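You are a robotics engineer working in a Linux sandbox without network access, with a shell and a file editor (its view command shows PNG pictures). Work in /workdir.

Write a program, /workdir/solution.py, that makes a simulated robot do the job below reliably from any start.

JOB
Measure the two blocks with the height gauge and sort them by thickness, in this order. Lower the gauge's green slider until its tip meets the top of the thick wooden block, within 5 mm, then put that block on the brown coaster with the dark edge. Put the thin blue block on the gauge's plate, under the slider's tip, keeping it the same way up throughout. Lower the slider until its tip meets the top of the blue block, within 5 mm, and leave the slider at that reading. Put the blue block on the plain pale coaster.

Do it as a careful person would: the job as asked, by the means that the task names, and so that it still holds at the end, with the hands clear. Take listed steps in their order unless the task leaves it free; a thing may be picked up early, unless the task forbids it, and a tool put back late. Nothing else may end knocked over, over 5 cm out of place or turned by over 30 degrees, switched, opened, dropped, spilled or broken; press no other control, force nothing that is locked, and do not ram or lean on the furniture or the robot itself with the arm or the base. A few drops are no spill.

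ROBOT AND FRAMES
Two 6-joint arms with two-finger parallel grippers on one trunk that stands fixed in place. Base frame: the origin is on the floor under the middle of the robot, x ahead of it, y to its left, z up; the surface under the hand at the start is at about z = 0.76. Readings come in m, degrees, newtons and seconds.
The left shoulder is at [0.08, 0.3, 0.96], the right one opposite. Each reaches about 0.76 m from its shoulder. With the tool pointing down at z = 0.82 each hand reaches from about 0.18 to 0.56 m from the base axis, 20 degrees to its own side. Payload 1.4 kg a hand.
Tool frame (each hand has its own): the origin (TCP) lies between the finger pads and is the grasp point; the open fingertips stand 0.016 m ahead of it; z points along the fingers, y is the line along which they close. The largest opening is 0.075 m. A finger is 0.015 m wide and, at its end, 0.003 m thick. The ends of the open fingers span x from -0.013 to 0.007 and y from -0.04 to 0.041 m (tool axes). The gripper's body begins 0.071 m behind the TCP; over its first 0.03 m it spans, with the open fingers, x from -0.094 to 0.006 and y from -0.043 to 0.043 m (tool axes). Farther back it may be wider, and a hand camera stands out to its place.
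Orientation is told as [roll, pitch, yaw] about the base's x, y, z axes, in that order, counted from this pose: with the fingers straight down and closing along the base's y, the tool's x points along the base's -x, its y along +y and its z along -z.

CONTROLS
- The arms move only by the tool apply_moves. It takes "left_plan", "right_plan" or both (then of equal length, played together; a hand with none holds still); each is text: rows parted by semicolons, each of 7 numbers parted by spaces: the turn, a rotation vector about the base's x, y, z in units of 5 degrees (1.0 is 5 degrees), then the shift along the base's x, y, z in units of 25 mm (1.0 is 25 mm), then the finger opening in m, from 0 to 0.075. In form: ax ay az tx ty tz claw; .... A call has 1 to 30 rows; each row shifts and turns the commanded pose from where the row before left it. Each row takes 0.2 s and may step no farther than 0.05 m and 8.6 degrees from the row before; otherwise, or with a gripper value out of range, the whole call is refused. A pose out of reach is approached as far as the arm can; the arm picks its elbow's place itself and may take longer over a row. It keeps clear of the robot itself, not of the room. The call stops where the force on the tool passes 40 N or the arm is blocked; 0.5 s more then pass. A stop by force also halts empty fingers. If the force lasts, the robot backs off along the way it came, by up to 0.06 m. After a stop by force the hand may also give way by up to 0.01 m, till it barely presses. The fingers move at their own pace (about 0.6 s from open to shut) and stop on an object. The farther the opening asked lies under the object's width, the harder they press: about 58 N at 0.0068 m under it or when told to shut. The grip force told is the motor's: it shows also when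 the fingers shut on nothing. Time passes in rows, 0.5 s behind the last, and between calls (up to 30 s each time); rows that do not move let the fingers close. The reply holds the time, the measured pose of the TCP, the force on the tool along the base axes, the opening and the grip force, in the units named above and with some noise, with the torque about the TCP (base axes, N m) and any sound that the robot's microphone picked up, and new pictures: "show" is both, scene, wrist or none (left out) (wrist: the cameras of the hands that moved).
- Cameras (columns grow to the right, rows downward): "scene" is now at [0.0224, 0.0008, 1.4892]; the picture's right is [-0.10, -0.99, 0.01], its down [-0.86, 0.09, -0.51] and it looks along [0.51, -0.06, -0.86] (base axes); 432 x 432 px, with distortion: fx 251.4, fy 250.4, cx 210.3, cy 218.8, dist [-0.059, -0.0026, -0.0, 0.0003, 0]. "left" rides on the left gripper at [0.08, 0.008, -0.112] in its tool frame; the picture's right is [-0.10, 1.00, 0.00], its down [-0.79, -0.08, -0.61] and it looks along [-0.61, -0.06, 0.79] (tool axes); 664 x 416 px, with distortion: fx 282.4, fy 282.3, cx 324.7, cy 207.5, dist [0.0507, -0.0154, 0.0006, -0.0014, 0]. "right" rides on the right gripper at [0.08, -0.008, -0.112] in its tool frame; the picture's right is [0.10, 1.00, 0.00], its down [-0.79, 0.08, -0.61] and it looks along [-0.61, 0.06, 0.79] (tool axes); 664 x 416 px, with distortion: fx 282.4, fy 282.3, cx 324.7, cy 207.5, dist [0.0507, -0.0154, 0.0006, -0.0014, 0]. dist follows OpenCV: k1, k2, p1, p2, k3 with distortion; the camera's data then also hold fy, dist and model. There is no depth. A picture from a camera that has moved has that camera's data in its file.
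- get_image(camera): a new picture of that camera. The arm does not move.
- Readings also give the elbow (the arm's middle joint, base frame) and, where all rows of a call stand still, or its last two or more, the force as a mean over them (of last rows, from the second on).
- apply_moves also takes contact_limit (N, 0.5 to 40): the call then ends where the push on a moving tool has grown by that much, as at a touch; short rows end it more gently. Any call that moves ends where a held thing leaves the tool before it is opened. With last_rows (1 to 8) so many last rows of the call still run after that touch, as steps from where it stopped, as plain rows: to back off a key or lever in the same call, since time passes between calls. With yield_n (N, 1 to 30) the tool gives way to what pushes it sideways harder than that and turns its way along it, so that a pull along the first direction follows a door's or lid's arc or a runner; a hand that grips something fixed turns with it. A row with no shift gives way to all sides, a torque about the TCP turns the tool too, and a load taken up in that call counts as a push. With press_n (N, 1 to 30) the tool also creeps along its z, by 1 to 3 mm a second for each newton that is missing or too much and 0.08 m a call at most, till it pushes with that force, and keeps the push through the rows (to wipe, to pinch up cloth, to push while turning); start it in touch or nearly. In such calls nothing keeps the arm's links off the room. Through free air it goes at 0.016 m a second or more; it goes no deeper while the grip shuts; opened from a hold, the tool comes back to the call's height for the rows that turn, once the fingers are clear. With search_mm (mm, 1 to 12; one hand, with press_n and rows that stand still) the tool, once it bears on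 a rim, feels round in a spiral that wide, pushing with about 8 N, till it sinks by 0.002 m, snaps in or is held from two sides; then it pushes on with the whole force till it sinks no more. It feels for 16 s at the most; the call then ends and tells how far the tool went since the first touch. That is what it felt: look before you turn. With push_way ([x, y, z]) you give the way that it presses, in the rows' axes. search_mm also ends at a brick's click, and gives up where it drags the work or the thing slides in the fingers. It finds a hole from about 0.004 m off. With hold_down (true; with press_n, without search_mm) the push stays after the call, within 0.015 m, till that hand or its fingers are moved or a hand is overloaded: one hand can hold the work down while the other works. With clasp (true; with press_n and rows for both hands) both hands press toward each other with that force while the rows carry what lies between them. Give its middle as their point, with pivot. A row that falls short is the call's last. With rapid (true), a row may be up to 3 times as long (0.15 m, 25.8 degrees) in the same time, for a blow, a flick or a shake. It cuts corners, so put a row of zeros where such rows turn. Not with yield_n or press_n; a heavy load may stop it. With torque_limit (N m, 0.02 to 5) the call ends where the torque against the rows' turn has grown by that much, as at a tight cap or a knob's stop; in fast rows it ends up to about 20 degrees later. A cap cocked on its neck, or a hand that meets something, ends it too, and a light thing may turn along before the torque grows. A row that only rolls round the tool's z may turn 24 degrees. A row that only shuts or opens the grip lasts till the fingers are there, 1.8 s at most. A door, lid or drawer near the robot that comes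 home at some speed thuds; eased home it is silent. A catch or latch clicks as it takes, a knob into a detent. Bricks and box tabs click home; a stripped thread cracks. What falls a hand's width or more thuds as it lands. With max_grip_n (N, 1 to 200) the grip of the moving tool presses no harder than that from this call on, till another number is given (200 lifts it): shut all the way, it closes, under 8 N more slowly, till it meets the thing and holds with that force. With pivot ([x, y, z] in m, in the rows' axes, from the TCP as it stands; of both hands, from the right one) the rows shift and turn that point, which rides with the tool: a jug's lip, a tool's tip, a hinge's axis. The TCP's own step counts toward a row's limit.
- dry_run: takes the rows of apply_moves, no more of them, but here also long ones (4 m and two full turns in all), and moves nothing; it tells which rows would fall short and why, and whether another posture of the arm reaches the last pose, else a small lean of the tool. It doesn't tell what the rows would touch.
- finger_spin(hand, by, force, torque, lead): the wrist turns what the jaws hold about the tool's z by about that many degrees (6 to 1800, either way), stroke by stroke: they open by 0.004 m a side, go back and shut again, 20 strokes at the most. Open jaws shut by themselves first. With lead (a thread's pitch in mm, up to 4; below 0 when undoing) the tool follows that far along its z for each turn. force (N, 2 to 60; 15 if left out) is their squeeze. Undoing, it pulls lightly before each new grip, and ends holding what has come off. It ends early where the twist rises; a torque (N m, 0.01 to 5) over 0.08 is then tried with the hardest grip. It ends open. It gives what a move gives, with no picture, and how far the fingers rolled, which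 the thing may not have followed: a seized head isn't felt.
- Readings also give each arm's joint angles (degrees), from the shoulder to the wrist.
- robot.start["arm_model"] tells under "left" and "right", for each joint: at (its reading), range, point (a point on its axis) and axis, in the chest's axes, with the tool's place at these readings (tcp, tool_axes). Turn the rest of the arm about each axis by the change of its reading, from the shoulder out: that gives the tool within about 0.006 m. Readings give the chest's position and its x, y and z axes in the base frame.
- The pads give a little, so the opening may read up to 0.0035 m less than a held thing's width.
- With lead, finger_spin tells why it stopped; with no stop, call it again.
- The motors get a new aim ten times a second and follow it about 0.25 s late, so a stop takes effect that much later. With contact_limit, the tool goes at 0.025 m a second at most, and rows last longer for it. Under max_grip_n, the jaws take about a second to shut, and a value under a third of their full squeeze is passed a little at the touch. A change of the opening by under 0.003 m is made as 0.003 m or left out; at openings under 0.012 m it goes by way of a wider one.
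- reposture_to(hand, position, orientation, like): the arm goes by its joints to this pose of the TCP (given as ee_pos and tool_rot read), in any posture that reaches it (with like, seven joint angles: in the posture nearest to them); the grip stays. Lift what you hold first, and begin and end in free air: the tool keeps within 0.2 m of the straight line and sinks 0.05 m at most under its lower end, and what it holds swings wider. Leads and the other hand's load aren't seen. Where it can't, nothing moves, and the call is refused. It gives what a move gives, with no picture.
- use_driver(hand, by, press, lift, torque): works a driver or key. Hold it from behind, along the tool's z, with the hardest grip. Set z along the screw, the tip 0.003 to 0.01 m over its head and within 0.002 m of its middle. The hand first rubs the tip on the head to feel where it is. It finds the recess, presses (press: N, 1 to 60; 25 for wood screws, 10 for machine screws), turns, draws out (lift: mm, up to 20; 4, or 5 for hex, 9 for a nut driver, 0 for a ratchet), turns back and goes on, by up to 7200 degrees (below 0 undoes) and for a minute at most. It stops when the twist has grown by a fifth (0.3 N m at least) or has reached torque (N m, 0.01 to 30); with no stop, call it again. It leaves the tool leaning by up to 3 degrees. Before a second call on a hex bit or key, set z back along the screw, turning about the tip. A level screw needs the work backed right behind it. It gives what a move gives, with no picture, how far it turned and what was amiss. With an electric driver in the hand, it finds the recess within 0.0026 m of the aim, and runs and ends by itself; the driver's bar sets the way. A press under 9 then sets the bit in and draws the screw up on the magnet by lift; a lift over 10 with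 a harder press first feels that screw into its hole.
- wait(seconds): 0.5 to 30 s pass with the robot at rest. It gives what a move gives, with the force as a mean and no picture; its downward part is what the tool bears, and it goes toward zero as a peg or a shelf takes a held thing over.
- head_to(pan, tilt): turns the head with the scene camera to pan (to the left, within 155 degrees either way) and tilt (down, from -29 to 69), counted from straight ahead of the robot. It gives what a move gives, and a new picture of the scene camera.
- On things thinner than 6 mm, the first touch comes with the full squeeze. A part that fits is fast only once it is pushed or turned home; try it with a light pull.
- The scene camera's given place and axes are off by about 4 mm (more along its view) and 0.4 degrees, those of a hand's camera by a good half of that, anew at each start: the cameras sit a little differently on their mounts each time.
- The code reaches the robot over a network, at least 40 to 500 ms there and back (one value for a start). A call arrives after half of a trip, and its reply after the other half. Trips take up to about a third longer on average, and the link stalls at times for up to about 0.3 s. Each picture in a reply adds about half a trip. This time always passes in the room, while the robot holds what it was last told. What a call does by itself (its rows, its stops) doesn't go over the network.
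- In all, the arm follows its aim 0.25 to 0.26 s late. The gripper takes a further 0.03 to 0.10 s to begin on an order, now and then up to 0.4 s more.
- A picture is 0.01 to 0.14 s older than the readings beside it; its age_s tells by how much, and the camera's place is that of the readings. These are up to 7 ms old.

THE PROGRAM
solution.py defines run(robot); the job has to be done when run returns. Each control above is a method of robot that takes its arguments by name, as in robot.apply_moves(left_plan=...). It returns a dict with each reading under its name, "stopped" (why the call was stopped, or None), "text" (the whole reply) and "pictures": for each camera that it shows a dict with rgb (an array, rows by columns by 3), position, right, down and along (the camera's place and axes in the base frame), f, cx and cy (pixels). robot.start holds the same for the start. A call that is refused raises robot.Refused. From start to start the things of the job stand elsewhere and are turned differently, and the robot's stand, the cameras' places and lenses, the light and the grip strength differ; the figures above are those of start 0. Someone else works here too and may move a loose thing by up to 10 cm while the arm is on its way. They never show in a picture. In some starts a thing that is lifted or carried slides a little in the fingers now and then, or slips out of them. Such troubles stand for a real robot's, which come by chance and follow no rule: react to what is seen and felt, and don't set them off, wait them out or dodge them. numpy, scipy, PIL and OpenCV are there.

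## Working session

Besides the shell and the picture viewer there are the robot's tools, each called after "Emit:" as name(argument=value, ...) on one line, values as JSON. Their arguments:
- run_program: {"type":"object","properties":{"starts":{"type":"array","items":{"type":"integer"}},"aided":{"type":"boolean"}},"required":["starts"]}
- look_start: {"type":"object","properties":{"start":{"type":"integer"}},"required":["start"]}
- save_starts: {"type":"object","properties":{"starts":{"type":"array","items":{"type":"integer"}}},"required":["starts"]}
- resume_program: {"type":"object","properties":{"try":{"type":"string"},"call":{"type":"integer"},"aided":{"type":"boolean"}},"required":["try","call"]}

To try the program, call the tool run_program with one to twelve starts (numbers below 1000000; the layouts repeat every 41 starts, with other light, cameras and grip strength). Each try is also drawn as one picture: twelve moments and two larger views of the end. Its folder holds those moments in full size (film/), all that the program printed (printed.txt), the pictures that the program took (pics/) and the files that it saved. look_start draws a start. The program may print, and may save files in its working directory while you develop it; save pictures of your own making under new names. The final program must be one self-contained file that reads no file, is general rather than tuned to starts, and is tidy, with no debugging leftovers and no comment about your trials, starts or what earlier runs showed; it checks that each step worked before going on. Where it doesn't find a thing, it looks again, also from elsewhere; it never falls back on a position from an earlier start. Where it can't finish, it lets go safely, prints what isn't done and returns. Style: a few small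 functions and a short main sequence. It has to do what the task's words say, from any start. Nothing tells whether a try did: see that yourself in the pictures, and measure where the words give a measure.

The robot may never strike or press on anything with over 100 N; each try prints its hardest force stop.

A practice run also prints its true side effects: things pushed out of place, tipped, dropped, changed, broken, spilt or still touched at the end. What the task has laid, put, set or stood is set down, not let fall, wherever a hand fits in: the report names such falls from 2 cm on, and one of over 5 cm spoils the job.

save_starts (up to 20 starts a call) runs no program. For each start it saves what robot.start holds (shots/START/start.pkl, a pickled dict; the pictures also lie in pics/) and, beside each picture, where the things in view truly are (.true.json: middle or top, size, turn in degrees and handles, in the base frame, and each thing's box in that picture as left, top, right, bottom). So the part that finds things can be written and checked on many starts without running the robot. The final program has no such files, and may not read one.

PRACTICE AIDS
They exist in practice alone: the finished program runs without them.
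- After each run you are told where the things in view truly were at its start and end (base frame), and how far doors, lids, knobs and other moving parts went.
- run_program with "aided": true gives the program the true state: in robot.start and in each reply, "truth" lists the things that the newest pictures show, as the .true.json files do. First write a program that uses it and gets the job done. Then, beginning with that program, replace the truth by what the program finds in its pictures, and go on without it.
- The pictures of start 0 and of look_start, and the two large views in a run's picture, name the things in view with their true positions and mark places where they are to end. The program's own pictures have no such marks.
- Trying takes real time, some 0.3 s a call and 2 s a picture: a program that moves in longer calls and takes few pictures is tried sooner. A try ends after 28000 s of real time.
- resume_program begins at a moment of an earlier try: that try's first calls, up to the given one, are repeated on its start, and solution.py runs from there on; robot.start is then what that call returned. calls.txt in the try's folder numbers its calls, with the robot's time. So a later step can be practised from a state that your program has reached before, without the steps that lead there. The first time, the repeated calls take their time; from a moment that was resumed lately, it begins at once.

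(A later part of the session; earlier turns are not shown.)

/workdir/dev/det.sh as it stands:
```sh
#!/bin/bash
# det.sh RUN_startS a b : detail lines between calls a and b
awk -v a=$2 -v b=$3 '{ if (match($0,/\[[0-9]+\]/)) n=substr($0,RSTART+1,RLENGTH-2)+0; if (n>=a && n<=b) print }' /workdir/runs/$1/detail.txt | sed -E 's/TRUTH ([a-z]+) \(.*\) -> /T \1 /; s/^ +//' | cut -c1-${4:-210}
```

Emit:
run_program(starts=[27,28,29,30,31,32,34,35], aided=true)

```text
start 27: the program ran to its end; ended at 389 s after 195 calls; force stops 0; side effects: none; picture: runs/015_start27/film.png
truly, at the start (base frame, m): gauge slider middle [0.65, -0.021, 0.926], slid to 0.0015 (shut 0.0, open 0.109); wood block middle [0.594, 0.042, 0.842], turned -135.0 degrees; coaster middle [0.463, -0.223, 0.765], turned 110.0 degrees; printed mounting block middle [0.432, -0.084, 0.768], turned 110.0 degrees; gauge plate top [0.598, 0.039, 0.795], turned -135.0 degrees; birch coaster blank middle [0.272, -0.207, 0.764], turned 146.0 degrees; whip finisher middle [0.509, -0.343, 0.764], turned -131.0 degrees; dubbing pick middle [0.399, -0.442, 0.764], turned -140.0 degrees; resin head fly middle [0.525, -0.428, 0.775], turned -135.0 degrees; cork pad middle [0.537, -0.438, 0.766], turned -135.0 degrees; resin head fly middle [0.544, -0.448, 0.775], turned -135.0 degrees; bead head hook middle [0.599, -0.224, 0.762], turned 135.0 degrees; blue block hole neck middle [0.432, -0.084, 0.771], slid to -0.0 (shut 0.0, open 0.005); fly reel middle [0.352, -0.536, 0.783], turned -135.0 degrees; ultraviolet torch switch middle [0.645, -0.337, 0.792], turned to -18.0 degrees (shut -18.0, open 18.0); ultraviolet torch middle [0.647, -0.336, 0.773], turned -60.0 degrees
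truly, at the end (base frame, m): gauge slider middle [0.651, -0.021, 0.834], slid to 0.0932 (shut 0.0, open 0.109); wood block middle [0.471, -0.223, 0.817], turned -150.0 degrees; coaster middle [0.464, -0.223, 0.765], turned 110.0 degrees; printed mounting block middle [0.277, -0.207, 0.776], turned 107.0 degrees; gauge plate top [0.598, 0.038, 0.795], turned -135.0 degrees; birch coaster blank middle [0.272, -0.207, 0.764], turned 146.0 degrees; line wax tin middle [0.141, -0.566, 0.77], turned -135.0 degrees; fly reel middle [0.26, -0.628, 0.783], turned -135.0 degrees; fly reel middle [0.352, -0.536, 0.783], turned -135.0 degrees; line winder crank middle [0.388, -0.685, 0.854], turned to 0.0 degrees (shut 0.0, open 360.0); line winder zero button middle [0.343, -0.668, 0.792], slid to -0.0 (shut 0.0, open 0.003); dubbing pick middle [0.399, -0.442, 0.764], turned -140.0 degrees; line winder cradle middle [0.495, -0.594, 0.794], turned to 0.0 degrees (shut 0.0, open 360.0); line winder supply spool middle [0.502, -0.672, 0.854], turned to 0.0 degrees (shut 0.0, open 360.0); resin head fly middle [0.525, -0.428, 0.775], turned -135.0 degrees; resin head fly middle [0.544, -0.448, 0.775], turned -135.0 degrees
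truly, parts that move: gauge slider slides from 0 (shut) to 109 (open) mm: 1.5 at the start, 1.5 to 94.2 on the way, 93.2 at the end; blue block hole neck slides from 0 (shut) to 5 (open) mm: -0 at the start, -0 to -0 on the way, 0 at the end; ultraviolet torch switch turns from -18 (shut) to 18 (open) degrees: -18 at the start, -18 to -18 on the way, -18 at the end; line winder cradle turns from 0 (shut) to 360 (open) degrees: 0 at the start, 0 to 0 on the way, 0 at the end; line winder crank turns from 0 (shut) to 360 (open) degrees: 0 at the start, 0 to 0 on the way, 0 at the end; line winder supply spool turns from 0 (shut) to 360 (open) degrees: 0 at the start, 0 to 0 on the way, 0 at the end; gauge clear button slides from 0 (shut) to 3 (open) mm: -0 at the start, -0 to -0 on the way, -0 at the end; rotary vise crank turns from 0 (shut) to 360 (open) degrees: 0 at the start, 0 to 0 on the way, 0 at the end
trying again: the left hand cannot reach there
done
calls 195 sim time 389.2 cpu 67

start 28: the program ran to its end; ended at 423 s after 172 calls; force stops 0; side effects: none; picture: runs/015_start28/film.png
truly, at the start (base frame, m): gauge slider middle [0.615, -0.056, 0.926], slid to 0.0015 (shut 0.0, open 0.109); wood block middle [0.559, 0.007, 0.842], turned -135.0 degrees; coaster middle [0.508, -0.159, 0.765], turned 145.0 degrees; printed mounting block middle [0.418, -0.064, 0.768], turned -107.0 degrees; gauge plate top [0.562, 0.004, 0.795], turned -135.0 degrees; birch coaster blank middle [0.406, -0.242, 0.764], turned -161.0 degrees; whip finisher middle [0.474, -0.378, 0.764], turned -131.0 degrees; dubbing pick middle [0.363, -0.477, 0.764], turned -140.0 degrees; bead head hook middle [0.564, -0.259, 0.762], turned 135.0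 degrees; resin head fly middle [0.489, -0.463, 0.775], turned -135.0 degrees; cork pad middle [0.502, -0.474, 0.766], turned -135.0 degrees; resin head fly middle [0.509, -0.483, 0.775], turned -135.0 degrees; ultraviolet torch switch middle [0.61, -0.372, 0.792], turned to -18.0 degrees (shut -18.0, open 18.0); bead head hook middle [0.606, -0.217, 0.762], turned 135.0 degrees; ultraviolet torch middle [0.612, -0.371, 0.773], turned -60.0 degrees; blue block hole neck middle [0.418, -0.064, 0.771], slid to -0.0 (shut 0.0, open 0.005)
truly, at the end (base frame, m): gauge slider middle [0.615, -0.056, 0.834], slid to 0.0934 (shut 0.0, open 0.109); wood block middle [0.52, -0.157, 0.817], turned -147.0 degrees; coaster middle [0.51, -0.159, 0.765], turned 145.0 degrees; printed mounting block middle [0.41, -0.244, 0.776], turned -59.0 degrees; gauge plate top [0.562, 0.004, 0.795], turned -135.0 degrees; birch coaster blank middle [0.406, -0.242, 0.764], turned -161.0 degrees; fly reel middle [0.317, -0.571, 0.783], turned -135.0 degrees; line wax tin middle [0.106, -0.601, 0.77], turned -135.0 degrees; fly reel middle [0.225, -0.663, 0.783], turned -135.0 degrees; dubbing pick middle [0.363, -0.477, 0.764], turned -140.0 degrees; line winder crank middle [0.353, -0.72, 0.854], turned to 0.0 degrees (shut 0.0, open 360.0); line winder zero button middle [0.308, -0.704, 0.792], slid to -0.0 (shut 0.0, open 0.003); line winder cradle middle [0.46, -0.629, 0.794], turned to 0.0 degrees (shut 0.0, open 360.0); line winder supply spool middle [0.467, -0.707, 0.854], turned to 0.0 degrees (shut 0.0, open 360.0); resin head fly middle [0.489, -0.463, 0.775], turned -135.0 degrees; resin head fly middle [0.509, -0.483, 0.775], turned -135.0 degrees
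truly, parts that move: gauge slider slides from 0 (shut) to 109 (open) mm: 1.5 at the start, 1.5 to 94.2 on the way, 93.4 at the end; ultraviolet torch switch turns from -18 (shut) to 18 (open) degrees: -18 at the start, -18 to -18 on the way, -18 at the end; blue block hole neck slides from 0 (shut) to 5 (open) mm: -0 at the start, -0 to -0 on the way, 0 at the end; line winder crank turns from 0 (shut) to 360 (open) degrees: 0 at the start, 0 to 0 on the way, 0 at the end; line winder cradle turns from 0 (shut) to 360 (open) degrees: 0 at the start, 0 to 0 on the way, 0 at the end; line winder supply spool turns from 0 (shut) to 360 (open) degrees: 0 at the start, 0 to 0 on the way, 0 at the end; gauge clear button slides from 0 (shut) to 3 (open) mm: -0 at the start, -0 to -0 on the way, -0 at the end; rotary vise crank turns from 0 (shut) to 360 (open) degrees: 0 at the start, 0 to 0 on the way, 0 at the end
MOVED blue by 60 mm at call 72
MOVED blue by 21 mm at call 73
trying again: the left hand cannot reach there
done
calls 172 sim time 422.3 cpu 65

start 29: the program ran to its end; ended at 330 s after 162 calls; force stops 0; side effects: none; picture: runs/015_start29/film.png
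truly, at the start (base frame, m): gauge slider middle [0.615, -0.056, 0.926], slid to 0.0015 (shut 0.0, open 0.109); wood block middle [0.559, 0.007, 0.842], turned -135.0 degrees; coaster middle [0.525, -0.163, 0.765], turned -43.0 degrees; printed mounting block middle [0.367, -0.097, 0.768], turned 132.0 degrees; gauge plate top [0.562, 0.004, 0.795], turned -135.0 degrees; birch coaster blank middle [0.27, -0.229, 0.764], turned 158.0 degrees; whip finisher middle [0.474, -0.378, 0.764], turned -131.0 degrees; dubbing pick middle [0.363, -0.477, 0.764], turned -140.0 degrees; bead head hook middle [0.564, -0.259, 0.762], turned 135.0 degrees; resin head fly middle [0.489, -0.463, 0.775], turned -135.0 degrees; cork pad middle [0.502, -0.474, 0.766], turned -135.0 degrees; blue block hole neck middle [0.367, -0.097, 0.771], slid to -0.0 (shut 0.0, open 0.005); resin head fly middle [0.509, -0.483, 0.775], turned -135.0 degrees; ultraviolet torch switch middle [0.61, -0.372, 0.792], turned to -18.0 degrees (shut -18.0, open 18.0); bead head hook middle [0.606, -0.217, 0.762], turned 135.0 degrees; ultraviolet torch middle [0.612, -0.371, 0.773], turned -60.0 degrees
truly, at the end (base frame, m): gauge slider middle [0.615, -0.056, 0.834], slid to 0.0932 (shut 0.0, open 0.109); wood block middle [0.531, -0.158, 0.817], turned -135.0 degrees; coaster middle [0.525, -0.162, 0.765], turned -43.0 degrees; printed mounting block middle [0.271, -0.231, 0.776], turned 105.0 degrees; gauge plate top [0.562, 0.004, 0.795], turned -135.0 degrees; birch coaster blank middle [0.27, -0.229, 0.764], turned 158.0 degrees; fly reel middle [0.317, -0.571, 0.783], turned -135.0 degrees; fly reel middle [0.225, -0.663, 0.783], turned -135.0 degrees; dubbing pick middle [0.363, -0.477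, 0.764], turned -140.0 degrees; line winder crank middle [0.353, -0.72, 0.854], turned to 0.0 degrees (shut 0.0, open 360.0); line winder zero button middle [0.308, -0.704, 0.792], slid to -0.0 (shut 0.0, open 0.003); line winder cradle middle [0.46, -0.629, 0.794], turned to 0.0 degrees (shut 0.0, open 360.0); line winder supply spool middle [0.467, -0.707, 0.854], turned to 0.0 degrees (shut 0.0, open 360.0); resin head fly middle [0.489, -0.463, 0.775], turned -135.0 degrees; resin head fly middle [0.509, -0.483, 0.775], turned -135.0 degrees; cork pad middle [0.502, -0.474, 0.766], turned -135.0 degrees
truly, parts that move: gauge slider slides from 0 (shut) to 109 (open) mm: 1.5 at the start, 1 to 94.2 on the way, 93.2 at the end; blue block hole neck slides from 0 (shut) to 5 (open) mm: -0 at the start, -0 to -0 on the way, 0 at the end; ultraviolet torch switch turns from -18 (shut) to 18 (open) degrees: -18 at the start, -18 to -18 on the way, -18 at the end; line winder crank turns from 0 (shut) to 360 (open) degrees: 0 at the start, 0 to 0 on the way, 0 at the end; line winder cradle turns from 0 (shut) to 360 (open) degrees: 0 at the start, 0 to 0 on the way, 0 at the end; line winder supply spool turns from 0 (shut) to 360 (open) degrees: 0 at the start, 0 to 0 on the way, 0 at the end; gauge clear button slides from 0 (shut) to 3 (open) mm: -0 at the start, -0 to -0 on the way, -0 at the end; rotary vise crank turns from 0 (shut) to 360 (open) degrees: 0 at the start, 0 to 0 on the way, 0 at the end
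done
calls 162 sim time 330.1 cpu 58

start 30: the program ran to its end; ended at 354 s after 169 calls; force stops 0; side effects: none; picture: runs/015_start30/film.png
truly, at the start (base frame, m): gauge slider middle [0.615, 0.014, 0.926], slid to 0.0015 (shut 0.0, open 0.109); wood block middle [0.559, 0.078, 0.842], turned -135.0 degrees; coaster middle [0.453, -0.189, 0.765], turned 148.0 degrees; printed mounting block middle [0.419, -0.074, 0.768], turned -122.0 degrees; birch coaster blank middle [0.273, -0.134, 0.764], turned -34.0 degrees; dubbing pick middle [0.363, -0.406, 0.764], turned -140.0 degrees; fly reel middle [0.317, -0.501, 0.783], turned -135.0 degrees; whip finisher middle [0.474, -0.308, 0.764], turned -131.0 degrees; resin head fly middle [0.489, -0.393, 0.775], turned -135.0 degrees; line wax tin middle [0.106, -0.53, 0.77], turned -135.0 degrees; cork pad middle [0.502, -0.403, 0.766], turned -135.0 degrees; resin head fly middle [0.509, -0.412, 0.775], turned -135.0 degrees; gauge clear button middle [0.473, 0.093, 0.778], slid to -0.0 (shut 0.0, open 0.003); line winder cradle middle [0.459, -0.559, 0.794], turned to 0.0 degrees (shut 0.0, open 360.0); bead head hook middle [0.564, -0.189, 0.762], turned 135.0 degrees; line winder crank middle [0.352, -0.65, 0.854], turned to 0.0 degrees (shut 0.0, open 360.0)
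truly, at the end (base frame, m): gauge slider middle [0.619, 0.012, 0.834], slid to 0.093 (shut 0.0, open 0.109); wood block middle [0.462, -0.183, 0.817], turned -149.0 degrees; coaster middle [0.454, -0.189, 0.765], turned 148.0 degrees; printed mounting block middle [0.273, -0.136, 0.776], turned -166.0 degrees; gauge plate top [0.565, 0.071, 0.795], turned -134.0 degrees; birch coaster blank middle [0.273, -0.135, 0.764], turned -34.0 degrees; fly reel middle [0.225, -0.593, 0.783], turned -135.0 degrees; line wax tin middle [0.106, -0.53, 0.77], turned -135.0 degrees; fly reel middle [0.317, -0.501, 0.783], turned -135.0 degrees; line winder crank middle [0.352, -0.65, 0.854], turned to 0.0 degrees (shut 0.0, open 360.0); line winder zero button middle [0.307, -0.633, 0.792], slid to -0.0 (shut 0.0, open 0.003); dubbing pick middle [0.363, -0.406, 0.764], turned -140.0 degrees; line winder supply spool middle [0.467, -0.636, 0.854], turned to 0.0 degrees (shut 0.0, open 360.0); line winder cradle middle [0.459, -0.559, 0.794], turned to 0.0 degrees (shut 0.0, open 360.0); resin head fly middle [0.489, -0.393, 0.775], turned -135.0 degrees; resin head fly middle [0.509, -0.412, 0.775], turned -135.0 degrees
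truly, parts that move: gauge slider slides from 0 (shut) to 109 (open) mm: 1.5 at the start, 1.5 to 94.2 on the way, 93 at the end; gauge clear button slides from 0 (shut) to 3 (open) mm: -0 at the start, -0 to -0 on the way, -0 at the end; line winder cradle turns from 0 (shut) to 360 (open) degrees: 0 at the start, 0 to 0 on the way, 0 at the end; line winder crank turns from 0 (shut) to 360 (open) degrees: 0 at the start, 0 to 0 on the way, 0 at the end; ultraviolet torch switch turns from -18 (shut) to 18 (open) degrees: -18 at the start, -18 to -18 on the way, -18 at the end; line winder supply spool turns from 0 (shut) to 360 (open) degrees: 0 at the start, 0 to 0 on the way, 0 at the end; rotary vise crank turns from 0 (shut) to 360 (open) degrees: 0 at the start, 0 to 0 on the way, 0 at the end; rotary vise cam lever turns from 0 (shut) to 70 (open) degrees: 70 at the start, 70 to 70 on the way, 70 at the end
done
calls 169 sim time 354.0 cpu 62

start 31: the program ran to its end; ended at 424 s after 223 calls; force stops 0; side effects: none; picture: runs/015_start31/film.png
truly, at the start (base frame, m): gauge slider middle [0.579, -0.021, 0.926], slid to 0.0015 (shut 0.0, open 0.109); wood block middle [0.523, 0.042, 0.842], turned -135.0 degrees; coaster middle [0.341, -0.158, 0.765], turned 26.0 degrees; printed mounting block middle [0.412, -0.052, 0.768], turned 71.0 degrees; gauge plate top [0.527, 0.039, 0.795], turned -135.0 degrees; birch coaster blank middle [0.228, -0.26, 0.764], turned -62.0 degrees; whip finisher middle [0.438, -0.343, 0.764], turned -131.0 degrees; resin head fly middle [0.454, -0.428, 0.775], turned -135.0 degrees; dubbing pick middle [0.328, -0.442, 0.764], turned -140.0 degrees; bead head hook middle [0.528, -0.224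, 0.762], turned 135.0 degrees; cork pad middle [0.467, -0.438, 0.766], turned -135.0 degrees; resin head fly middle [0.474, -0.448, 0.775], turned -135.0 degrees; ultraviolet torch switch middle [0.575, -0.337, 0.792], turned to -18.0 degrees (shut -18.0, open 18.0); ultraviolet torch middle [0.576, -0.336, 0.773], turned -60.0 degrees; gauge clear button middle [0.437, 0.058, 0.778], slid to -0.0 (shut 0.0, open 0.003); blue block hole neck middle [0.412, -0.052, 0.771], slid to -0.0 (shut 0.0, open 0.005)
truly, at the end (base frame, m): gauge slider middle [0.579, -0.021, 0.835], slid to 0.0926 (shut 0.0, open 0.109); wood block middle [0.345, -0.156, 0.817], turned -133.0 degrees; coaster middle [0.342, -0.158, 0.765], turned 26.0 degrees; printed mounting block middle [0.228, -0.266, 0.776], turned 3.0 degrees; gauge plate top [0.527, 0.039, 0.795], turned -135.0 degrees; birch coaster blank middle [0.228, -0.26, 0.764], turned -62.0 degrees; fly reel middle [0.281, -0.536, 0.783], turned -135.0 degrees; line winder crank middle [0.317, -0.685, 0.854], turned to 0.0 degrees (shut 0.0, open 360.0); fly reel middle [0.19, -0.628, 0.783], turned -135.0 degrees; line winder zero button middle [0.272, -0.668, 0.792], slid to -0.0 (shut 0.0, open 0.003); dubbing pick middle [0.328, -0.442, 0.764], turned -140.0 degrees; line winder supply spool middle [0.431, -0.672, 0.854], turned to 0.0 degrees (shut 0.0, open 360.0); line winder cradle middle [0.424, -0.594, 0.794], turned to 0.0 degrees (shut 0.0, open 360.0); resin head fly middle [0.454, -0.428, 0.775], turned -135.0 degrees; resin head fly middle [0.474, -0.448, 0.775], turned -135.0 degrees; cork pad middle [0.467, -0.438, 0.766], turned -135.0 degrees
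truly, parts that move: gauge slider slides from 0 (shut) to 109 (open) mm: 1.5 at the start, 1.5 to 94.2 on the way, 92.6 at the end; ultraviolet torch switch turns from -18 (shut) to 18 (open) degrees: -18 at the start, -18 to -18 on the way, -18 at the end; gauge clear button slides from 0 (shut) to 3 (open) mm: -0 at the start, -0 to -0 on the way, -0 at the end; blue block hole neck slides from 0 (shut) to 5 (open) mm: -0 at the start, -0 to -0 on the way, 0 at the end; line winder cradle turns from 0 (shut) to 360 (open) degrees: 0 at the start, 0 to 0 on the way, 0 at the end; line winder crank turns from 0 (shut) to 360 (open) degrees: 0 at the start, 0 to 0 on the way, 0 at the end; line winder supply spool turns from 0 (shut) to 360 (open) degrees: 0 at the start, 0 to 0 on the way, 0 at the end; rotary vise crank turns from 0 (shut) to 360 (open) degrees: 0 at the start, 0 to 0 on the way, 0 at the end
done
calls 223 sim time 423.9 cpu 82

start 32: the program ran to its end; ended at 335 s after 169 calls; force stops 0; side effects: none; picture: runs/015_start32/film.png
truly, at the start (base frame, m): gauge slider middle [0.615, -0.056, 0.926], slid to 0.0015 (shut 0.0, open 0.109); wood block middle [0.559, 0.007, 0.842], turned -135.0 degrees; coaster middle [0.465, -0.269, 0.765], turned -158.0 degrees; printed mounting block middle [0.385, -0.095, 0.768], turned -150.0 degrees; gauge plate top [0.562, 0.004, 0.795], turned -135.0 degrees; birch coaster blank middle [0.281, -0.303, 0.764], turned 100.0 degrees; whip finisher middle [0.474, -0.378, 0.764], turned -131.0 degrees; dubbing pick middle [0.363, -0.477, 0.764], turned -140.0 degrees; bead head hook middle [0.564, -0.259, 0.762], turned 135.0 degrees; resin head fly middle [0.489, -0.463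, 0.775], turned -135.0 degrees; blue block hole neck middle [0.385, -0.095, 0.771], slid to -0.0 (shut 0.0, open 0.005); cork pad middle [0.502, -0.474, 0.766], turned -135.0 degrees; resin head fly middle [0.509, -0.483, 0.775], turned -135.0 degrees; ultraviolet torch switch middle [0.61, -0.372, 0.792], turned to -18.0 degrees (shut -18.0, open 18.0); bead head hook middle [0.606, -0.217, 0.762], turned 135.0 degrees; ultraviolet torch middle [0.612, -0.371, 0.773], turned -60.0 degrees
truly, at the end (base frame, m): gauge slider middle [0.618, -0.058, 0.834], slid to 0.093 (shut 0.0, open 0.109); wood block middle [0.472, -0.266, 0.817], turned -149.0 degrees; coaster middle [0.466, -0.269, 0.765], turned -158.0 degrees; printed mounting block middle [0.28, -0.306, 0.776], turned -165.0 degrees; gauge plate top [0.564, 0.001, 0.795], turned -134.0 degrees; birch coaster blank middle [0.281, -0.303, 0.764], turned 100.0 degrees; fly reel middle [0.317, -0.571, 0.783], turned -135.0 degrees; fly reel middle [0.225, -0.663, 0.783], turned -135.0 degrees; line winder crank middle [0.353, -0.72, 0.854], turned to 0.0 degrees (shut 0.0, open 360.0); dubbing pick middle [0.363, -0.477, 0.764], turned -140.0 degrees; line winder zero button middle [0.308, -0.704, 0.792], slid to -0.0 (shut 0.0, open 0.003); line winder cradle middle [0.46, -0.629, 0.794], turned to 0.0 degrees (shut 0.0, open 360.0); line winder supply spool middle [0.467, -0.707, 0.854], turned to 0.0 degrees (shut 0.0, open 360.0); resin head fly middle [0.489, -0.463, 0.775], turned -135.0 degrees; resin head fly middle [0.509, -0.483, 0.775], turned -135.0 degrees; cork pad middle [0.502, -0.474, 0.766], turned -135.0 degrees
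truly, parts that move: gauge slider slides from 0 (shut) to 109 (open) mm: 1.5 at the start, 1.5 to 94.2 on the way, 93 at the end; blue block hole neck slides from 0 (shut) to 5 (open) mm: -0 at the start, -0 to -0 on the way, 0 at the end; ultraviolet torch switch turns from -18 (shut) to 18 (open) degrees: -18 at the start, -18 to -18 on the way, -18 at the end; line winder cradle turns from 0 (shut) to 360 (open) degrees: 0 at the start, 0 to 0 on the way, 0 at the end; line winder supply spool turns from 0 (shut) to 360 (open) degrees: 0 at the start, 0 to 0 on the way, 0 at the end; gauge clear button slides from 0 (shut) to 3 (open) mm: -0 at the start, -0 to -0 on the way, -0 at the end; rotary vise crank turns from 0 (shut) to 360 (open) degrees: 0 at the start, 0 to 0 on the way, 0 at the end; rotary vise cam lever turns from 0 (shut) to 70 (open) degrees: 70 at the start, 70 to 70 on the way, 70 at the end
done
calls 169 sim time 335.1 cpu 60

start 34: the program ran to its end; ended at 401 s after 170 calls; force stops 0; side effects: none; picture: runs/015_start34/film.png
truly, at the start (base frame, m): gauge slider middle [0.721, -0.021, 0.926], slid to 0.0015 (shut 0.0, open 0.109); wood block middle [0.665, 0.042, 0.842], turned -135.0 degrees; coaster middle [0.563, -0.212, 0.765], turned 52.0 degrees; printed mounting block middle [0.505, -0.13, 0.768], turned 86.0 degrees; gauge plate top [0.668, 0.039, 0.795], turned -135.0 degrees; birch coaster blank middle [0.375, -0.247, 0.764], turned 59.0 degrees; dubbing pick middle [0.469, -0.442, 0.764], turned -140.0 degrees; whip finisher middle [0.58, -0.343, 0.764], turned -131.0 degrees; blue block hole neck middle [0.505, -0.13, 0.771], slid to -0.0 (shut 0.0, open 0.005); fly reel middle [0.423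, -0.536, 0.783], turned -135.0 degrees; cork pad middle [0.608, -0.438, 0.766], turned -135.0 degrees; bead head hook middle [0.67, -0.224, 0.762], turned 135.0 degrees; wax applicator middle [0.141, -0.481, 0.78], turned -135.0 degrees; ultraviolet torch middle [0.718, -0.336, 0.773], turned -60.0 degrees; line wax tin middle [0.212, -0.566, 0.77], turned -135.0 degrees; line winder cradle middle [0.566, -0.594, 0.794], turned to 0.0 degrees (shut 0.0, open 360.0)
truly, at the end (base frame, m): gauge slider middle [0.726, -0.022, 0.834], slid to 0.0928 (shut 0.0, open 0.109); wood block middle [0.568, -0.207, 0.817], turned -134.0 degrees; coaster middle [0.563, -0.212, 0.765], turned 52.0 degrees; printed mounting block middle [0.378, -0.252, 0.776], turned 31.0 degrees; gauge plate top [0.672, 0.037, 0.795], turned -134.0 degrees; birch coaster blank middle [0.375, -0.247, 0.764], turned 59.0 degrees; wax applicator middle [0.141, -0.481, 0.78], turned -135.0 degrees; line wax tin middle [0.212, -0.566, 0.77], turned -135.0 degrees; fly reel middle [0.331, -0.628, 0.783], turned -135.0 degrees; fly reel middle [0.423, -0.536, 0.783], turned -135.0 degrees; line winder zero button middle [0.414, -0.668, 0.792], slid to -0.0 (shut 0.0, open 0.003); line winder crank middle [0.459, -0.685, 0.854], turned to 0.0 degrees (shut 0.0, open 360.0); dubbing pick middle [0.469, -0.442, 0.764], turned -140.0 degrees; line winder cradle middle [0.566, -0.594, 0.794], turned to 0.0 degrees (shut 0.0, open 360.0); line winder supply spool middle [0.573, -0.672, 0.854], turned to 0.0 degrees (shut 0.0, open 360.0)
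truly, parts that move: gauge slider slides from 0 (shut) to 109 (open) mm: 1.5 at the start, 1.5 to 94.1 on the way, 92.8 at the end; blue block hole neck slides from 0 (shut) to 5 (open) mm: -0 at the start, -0 to -0 on the way, 0 at the end; line winder cradle turns from 0 (shut) to 360 (open) degrees: 0 at the start, 0 to 0 on the way, 0 at the end; line winder crank turns from 0 (shut) to 360 (open) degrees: 0 at the start, 0 to 0 on the way, 0 at the end; line winder supply spool turns from 0 (shut) to 360 (open) degrees: 0 at the start, 0 to 0 on the way, 0 at the end; rotary vise crank turns from 0 (shut) to 360 (open) degrees: 0 at the start, 0 to 0 on the way, 0 at the end; rotary vise cam lever turns from 0 (shut) to 70 (open) degrees: 70 at the start, 70 to 70 on the way, 70 at the end; drying wheel clip disc turns from 0 (shut) to 360 (open) degrees: -0 at the start, -0 to -0 on the way, -0 at the end
done
calls 170 sim time 400.3 cpu 59

start 35: the program ran to its end; ended at 184 s after 58 calls; force stops 0; side effects: none; picture: runs/015_start35/film.png
truly, at the start (base frame, m): gauge slider middle [0.624, 0.195, 0.926], slid to 0.0015 (shut 0.0, open 0.109); wood block middle [0.54, 0.2, 0.842], turned -90.0 degrees; coaster middle [0.626, -0.003, 0.765], turned 109.0 degrees; printed mounting block middle [0.501, 0.009, 0.768], turned 68.0 degrees; gauge plate top [0.545, 0.2, 0.795], turned -90.0 degrees; birch coaster blank middle [0.576, -0.209, 0.764], turned -46.0 degrees; gauge clear button middle [0.468, 0.15, 0.778], slid to -0.0 (shut 0.0, open 0.003); height gauge middle [0.58, 0.2, 0.89], turned -90.0 degrees; wax applicator middle [0.54, -0.54, 0.78], turned -90.0 degrees; blue block hole neck middle [0.501, 0.009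, 0.771], slid to -0.0 (shut 0.0, open 0.005); dubbing pick middle [0.744, -0.28, 0.764], turned -95.0 degrees; line wax tin middle [0.65, -0.55, 0.77], turned -90.0 degrees; bobbin holder middle [0.765, 0.311, 0.767], turned -80.0 degrees; bead head hook middle [0.732, 0.135, 0.762], turned -180.0 degrees; fly reel middle [0.778, -0.38, 0.783], turned -90.0 degrees; whip finisher middle [0.752, -0.133, 0.764], turned -86.0 degrees
truly, at the end (base frame, m): gauge slider middle [0.625, 0.195, 0.912], slid to 0.015 (shut 0.0, open 0.109); wood block middle [0.54, 0.2, 0.842], turned -90.0 degrees; coaster middle [0.626, -0.003, 0.765], turned 109.0 degrees; printed mounting block middle [0.501, 0.009, 0.768], turned 68.0 degrees; gauge plate top [0.545, 0.2, 0.795], turned -90.0 degrees; birch coaster blank middle [0.576, -0.209, 0.764], turned -46.0 degrees; wax applicator middle [0.54, -0.54, 0.78], turned -90.0 degrees
truly, parts that move: gauge slider slides from 0 (shut) to 109 (open) mm: 1.5 at the start, 1.5 to 15 on the way, 15 at the end; gauge clear button slides from 0 (shut) to 3 (open) mm: -0 at the start, -0 to -0 on the way, -0 at the end; blue block hole neck slides from 0 (shut) to 5 (open) mm: -0 at the start, -0 to -0 on the way, -0 at the end; rotary vise crank turns from 0 (shut) to 360 (open) degrees: 0 at the start, 0 to 0 on the way, 0 at the end; rotary vise cam lever turns from 0 (shut) to 70 (open) degrees: 70 at the start, 70 to 70 on the way, 70 at the end; ultraviolet torch switch turns from -18 (shut) to 18 (open) degrees: -18 at the start, -18 to -18 on the way, -18 at the end
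trying again: no way found to move the wood block
trying again: no way found to move the wood block
trying again: no way found to move the wood block
trying again: no room to grip wood
trying again: no way found to move the wood block
trying again: no room to grip wood
trying again: no way found to move the wood block
trying again: no room to grip wood
not done: put the wooden block on the brown coaster; measure the blue block; put the blue block on the pale coaster; see that the blocks and the slider have stayed in place
calls 58 sim time 183.5 cpu 43
```

```bash
cd /workdir; python dev/chk.py '015*'; dev/det.sh 015_start35 28 48 190 | grep -v -E "go off" | head -30; for s in 27 28; do echo; grep -B7 -A1 "TROUBLE" runs/015_start$s/detail.txt | grep -v -E "^ *ga\(" | cut -c1-150| head -9; done; echo; grep -E "plan|delivered|survey" runs/015_start31/detail.txt | cut -c1-130
```

```text
015_start27 Mw>W>B>Mb>P tilt 4 3 F27 | 43:rd 95>97 151:blue 4
015_start28 Mw>W>B>Mb>P tilt 4 3 F17 | 41:rd 95>98 72:blue 60 73:blue 21
015_start29 Mw>W>B>Mb>P tilt 4 3 F18 | 41:rd 95>98
015_start30 W>B>Mb>P tilt 4 3 F29 | 42:rd 95>98 122:blue 4 122:gauge 4
015_start31 Mw>W>B>Mb>P tilt 3 3 F19 | 40:rd 95>97
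015_start32 Mw>W>B>Mb>P tilt 5 3 F26 | 41:rd 95>98 118:blue 3 118:gauge 4
015_start34 Mw>W>B>Mb>P tilt 4 2 F24 | 42:rd 95>97 118:gauge 3 122:blue 4
015_start35 Mw tilt 0 0 F13 | 
[28] travel left to [407.4 206.4 966.3] off [-2.8 -0.5  3. ] [ 0.4  0.7 -0.5]
[29] look left ('gauge', 'slider', 'wood') -> True corr [-1.3 -0.5 -0.5] [-0.2 -0.1  0. ] | ga 0.61/0.45 sl 0.76/0.90 wo 0.69/1.00 bl 0.64/0.70 br 0.79/1.00 pa 0.79/0.46
ga(547 206 760 1) wo(540 206 795 -90) bl(502 12 760 -25) br(627 2 760 1) pa(578 -204 760 1) rd 95.3 
[30] travel left to [ 200.  500. 1020.] off [-0.4  1.   1.8] [ 0.1 -0.2  0.7]
[31] t=73 survey ga(546 206 760 1) wo(538 204 795 -89) bl(503 15 760 -28) br(625 3 760 1) pa(578 -204 760 1) rd 95.3 | ga 0.67/0.72 sl 0.74/0.93 wo 0.75/0.98 bl 0.64/1.00 br 0.62/1.00 pa 0.9
trying again: no way found to move the wood block
[32] t=78 survey ga(547 207 760 1) wo(538 204 795 -89) bl(503 15 760 -28) br(625 3 760 1) pa(577 -204 760 1) rd 95.3 | ga 0.67/0.72 sl 0.74/0.93 wo 0.75/0.98 bl 0.63/1.00 br 0.62/1.00 pa 0.9
trying again: no way found to move the wood block
[33] t=83 survey ga(547 207 760 1) wo(538 204 795 -89) bl(503 15 760 -28) br(625 3 760 1) pa(577 -204 760 1) rd 95.3 | ga 0.67/0.72 sl 0.73/0.93 wo 0.76/0.98 bl 0.63/1.00 br 0.62/1.00 pa 0.9
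trying again: no way found to move the wood block
[34] t=88 survey ga(547 207 760 1) wo(538 204 795 -90) bl(503 15 760 -28) br(625 3 760 1) pa(577 -204 760 1) rd 95.3 | ga 0.67/0.72 sl 0.74/0.93 wo 0.76/0.98 bl 0.63/1.00 br 0.62/1.00 pa 0.9
plan carry wood right tilt 70 [30. -0. 59.] None
[36] travel right to [454.3  94.3 966.4] off [-3.3  0.3  3.1] [-0.   0.4 -0.9]
[37] look right ('gauge', 'slider') -> True corr [  4.9 -14.5 -13.5] [-4.9  2.2  3.7] | ga 0.63/0.61 sl 0.70/0.64 wo 0.75/1.00 bl 0.00/0.00 br 0.31/0.14 pa 0.00/0.00
ga(547 207 760 1) wo(539 205 795 -90) bl(503 15 760 -28) br(625 2 760 1) pa(577 -204 760 1) rd 95.8 
[39] travel right to [540.3  90.4 884.8] off [0.4 1.8 3.7] [-0.4 -0.1 -0. ]
[40] look right ('wood',) -> True corr [ 6.4  2.  -1.6] [ 0.2 -0.3  0.2] | ga 0.43/0.42 sl 0.55/0.49 wo 0.90/1.00 bl 0.00/0.00 br 0.00/0.00 pa 0.00/0.00
ga(547 207 760 1) wo(541 207 795 -89) bl(503 15 760 -28) br(625 2 760 1) pa(577 -204 760 1) rd 95.7 
[40] take TROUBLE no room to grip wood
trying again: no room to grip wood
[42] travel right to [ 200. -500. 1020.] off [  4.2   1.4 -10.9] [ 0.3 -0.4  0.8]
[43] t=120 survey ga(547 206 760 1) wo(538 204 795 -89) bl(503 15 760 -28) br(625 3 760 1) pa(577 -204 760 1) rd 95.7 | ga 0.67/0.72 sl 0.74/0.93 wo 0.75/0.98 bl 0.64/1.00 br 0.62/1.00 pa 0.
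trying again: no way found to move the wood block
[44] t=125 survey ga(546 206 760 1) wo(538 204 795 -89) bl(503 15 760 -28) br(625 3 760 1) pa(577 -204 760 1) rd 95.7 | ga 0.67/0.72 sl 0.74/0.93 wo 0.75/0.98 bl 0.64/1.00 br 0.62/1.00 pa 0.
plan carry wood right tilt 70 [30. -0. 59.] None
[47] travel right to [539.6  89.3 884.8] off [-2.7 -5.9  6.1] [-0.3 -0.3 -1.2]
[48] look right ('wood',) -> True corr [ 2.2 -2.3 -0.3] [ 0.  -0.  -0.1] | ga 0.46/0.42 sl 0.55/0.55 wo 0.90/1.00 bl 0.00/0.00 br 0.00/0.00 pa 0.00/0.00
ga(546 206 760 1) wo(537 205 795 -83) bl(503 15 760 -28) br(625 3 760 1) pa(577 -204 760 1) rd 95.5 
[48] take TROUBLE no room to grip wood
trying again: no room to grip wood

    [115] go off [-0.1 -0.5 -0.5] [-0.2 -0.   0.1]
    [116] go off [-0.9  0.2 -0.3] [-0.2 -0.   0.1]
      TRUTH reading 97.6
  [117] took slider left width 18.6 off [-0.8  0.3 -0.8] [-0.1  0.2  0.2]
      TRUTH reading 18.8
      TRUTH reading 15.9
    [124] pressed True at [631.7 -58.8 836. ]
   [125] move_slider TROUBLE the left hand cannot reach there
trying again: the left hand cannot reach there

MOVED blue by 60 mm at call 72
      TRUTH blue (0.418, -0.064, 0.76, -107.0, 0) -> (0.379, -0.11, 0.76, -109.0, 0)
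    [72] travel left to [357.8 -48.2 820.2] off [ 0.8 -2.   3.9] [ 0.1  0.1 -0.8]
MOVED blue by 21 mm at call 73
      TRUTH blue (0.379, -0.11, 0.76, -109.0, 0) -> (0.365, -0.125, 0.76, -108.0, 0)
  [73] look left ('blue',) -> True corr [ 3.2 -1.9 -4.9] [ 0.3  0.2 -0.3] | ga 0.53/0.57 sl 0.50/0.27 bl 0.68/1.00 br 0.68/0.54 pa 0.90/1.00 wo 0.76/0
   [74] travel TROUBLE the left hand cannot reach there
   [74] take TROUBLE the left hand cannot reach there
trying again: the left hand cannot reach there

[3] t=11 survey ga(527 35 760 -44) wo(520 37 795 -134) bl(413 -58 760 -23) br(341 -163 760 -44) pa(228 -264 760 -44) rd 106.0 | ga
  plan slide right [-0.1  0.9 -0.5] [ 95.  -50.9  25.5]
[30] t=59 survey ga(527 35 760 -45) wo(519 36 795 -134) bl(413 -58 760 -23) br(341 -163 760 -44) pa(228 -264 760 -44) rd 94.2 | ga
  plan carry wood right tilt 45 [30. -0. 59.] None
  [62] delivered ga(527 35 760 -45) wo(341 -167 770 -120) bl(413 -58 760 -23) br(341 -167 760 -45) pa(228 -264 760 -44) rd 98.5
[64] t=121 survey ga(527 35 760 -44) wo(328 -148 770 -155) bl(413 -58 760 -23) br(340 -162 760 -45) pa(228 -264 760 -44) rd 98.5 |
  plan carry wood right tilt 15 [ 5.  0. 59.] None
  [95] delivered ga(527 35 760 -44) wo(339 -164 770 -133) bl(412 -57 760 -23) br(339 -164 760 -43) pa(228 -264 760 -44) rd 95.3
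[97] t=179 survey ga(527 35 760 -44) wo(342 -160 770 -132) bl(413 -58 760 -24) br(342 -162 760 -43) pa(228 -265 760 -44) rd 95.3 |
[98] t=183 survey ga(527 36 760 -45) wo(341 -159 770 -133) bl(413 -57 760 -23) br(342 -162 760 -43) pa(228 -264 760 -43) rd 95.3 |
  plan carry blue left tilt 52 [-18.1  -0.   20.2] None
  [127] delivered ga(527 36 760 -45) wo(343 -161 770 -133) bl(524 39 795 -45) br(339 -163 760 -43) pa(228 -264 760 -43) rd 99.9
[129] t=240 survey ga(527 35 760 -45) wo(341 -159 770 -133) bl(533 29 795 -42) br(342 -162 760 -43) pa(228 -264 760 -44) rd 99.9 |
  plan carry blue left tilt 63 [-20.1  -0.   18.4] None
  [156] delivered ga(527 35 760 -45) wo(343 -160 770 -134) bl(524 39 795 -45) br(340 -163 760 -43) pa(228 -264 760 -44) rd 98.4
[158] t=288 survey ga(527 35 760 -44) wo(341 -159 770 -132) bl(521 39 795 -42) br(341 -162 760 -43) pa(228 -264 760 -43) rd 98.4 |
  plan slide right [ 0.   0.9 -0.5] [ 95.  -50.9  25.5]
[185] t=339 survey ga(527 35 760 -45) wo(341 -159 770 -133) bl(520 39 795 -49) br(342 -162 760 -43) pa(228 -264 760 -43) rd 15.1 |
  plan carry blue left tilt 40 [-8.4  0.  21.4] None
  [216] delivered ga(527 35 760 -45) wo(343 -160 770 -134) bl(227 -265 768 -88) br(340 -164 760 -43) pa(227 -265 760 -43) rd 17.4
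[219] t=404 survey ga(527 35 760 -44) wo(341 -160 770 -131) bl(229 -271 768 -89) br(342 -162 760 -43) pa(228 -264 760 -43) rd 17.4
[220] t=407 survey ga(527 34 760 -44) wo(341 -160 770 -131) bl(229 -271 768 -90) br(342 -162 760 -43) pa(228 -264 760 -43) rd 17.4
  plan slide right [ 0.   0.9 -0.5] [ 95.  -50.9  25.5]
```

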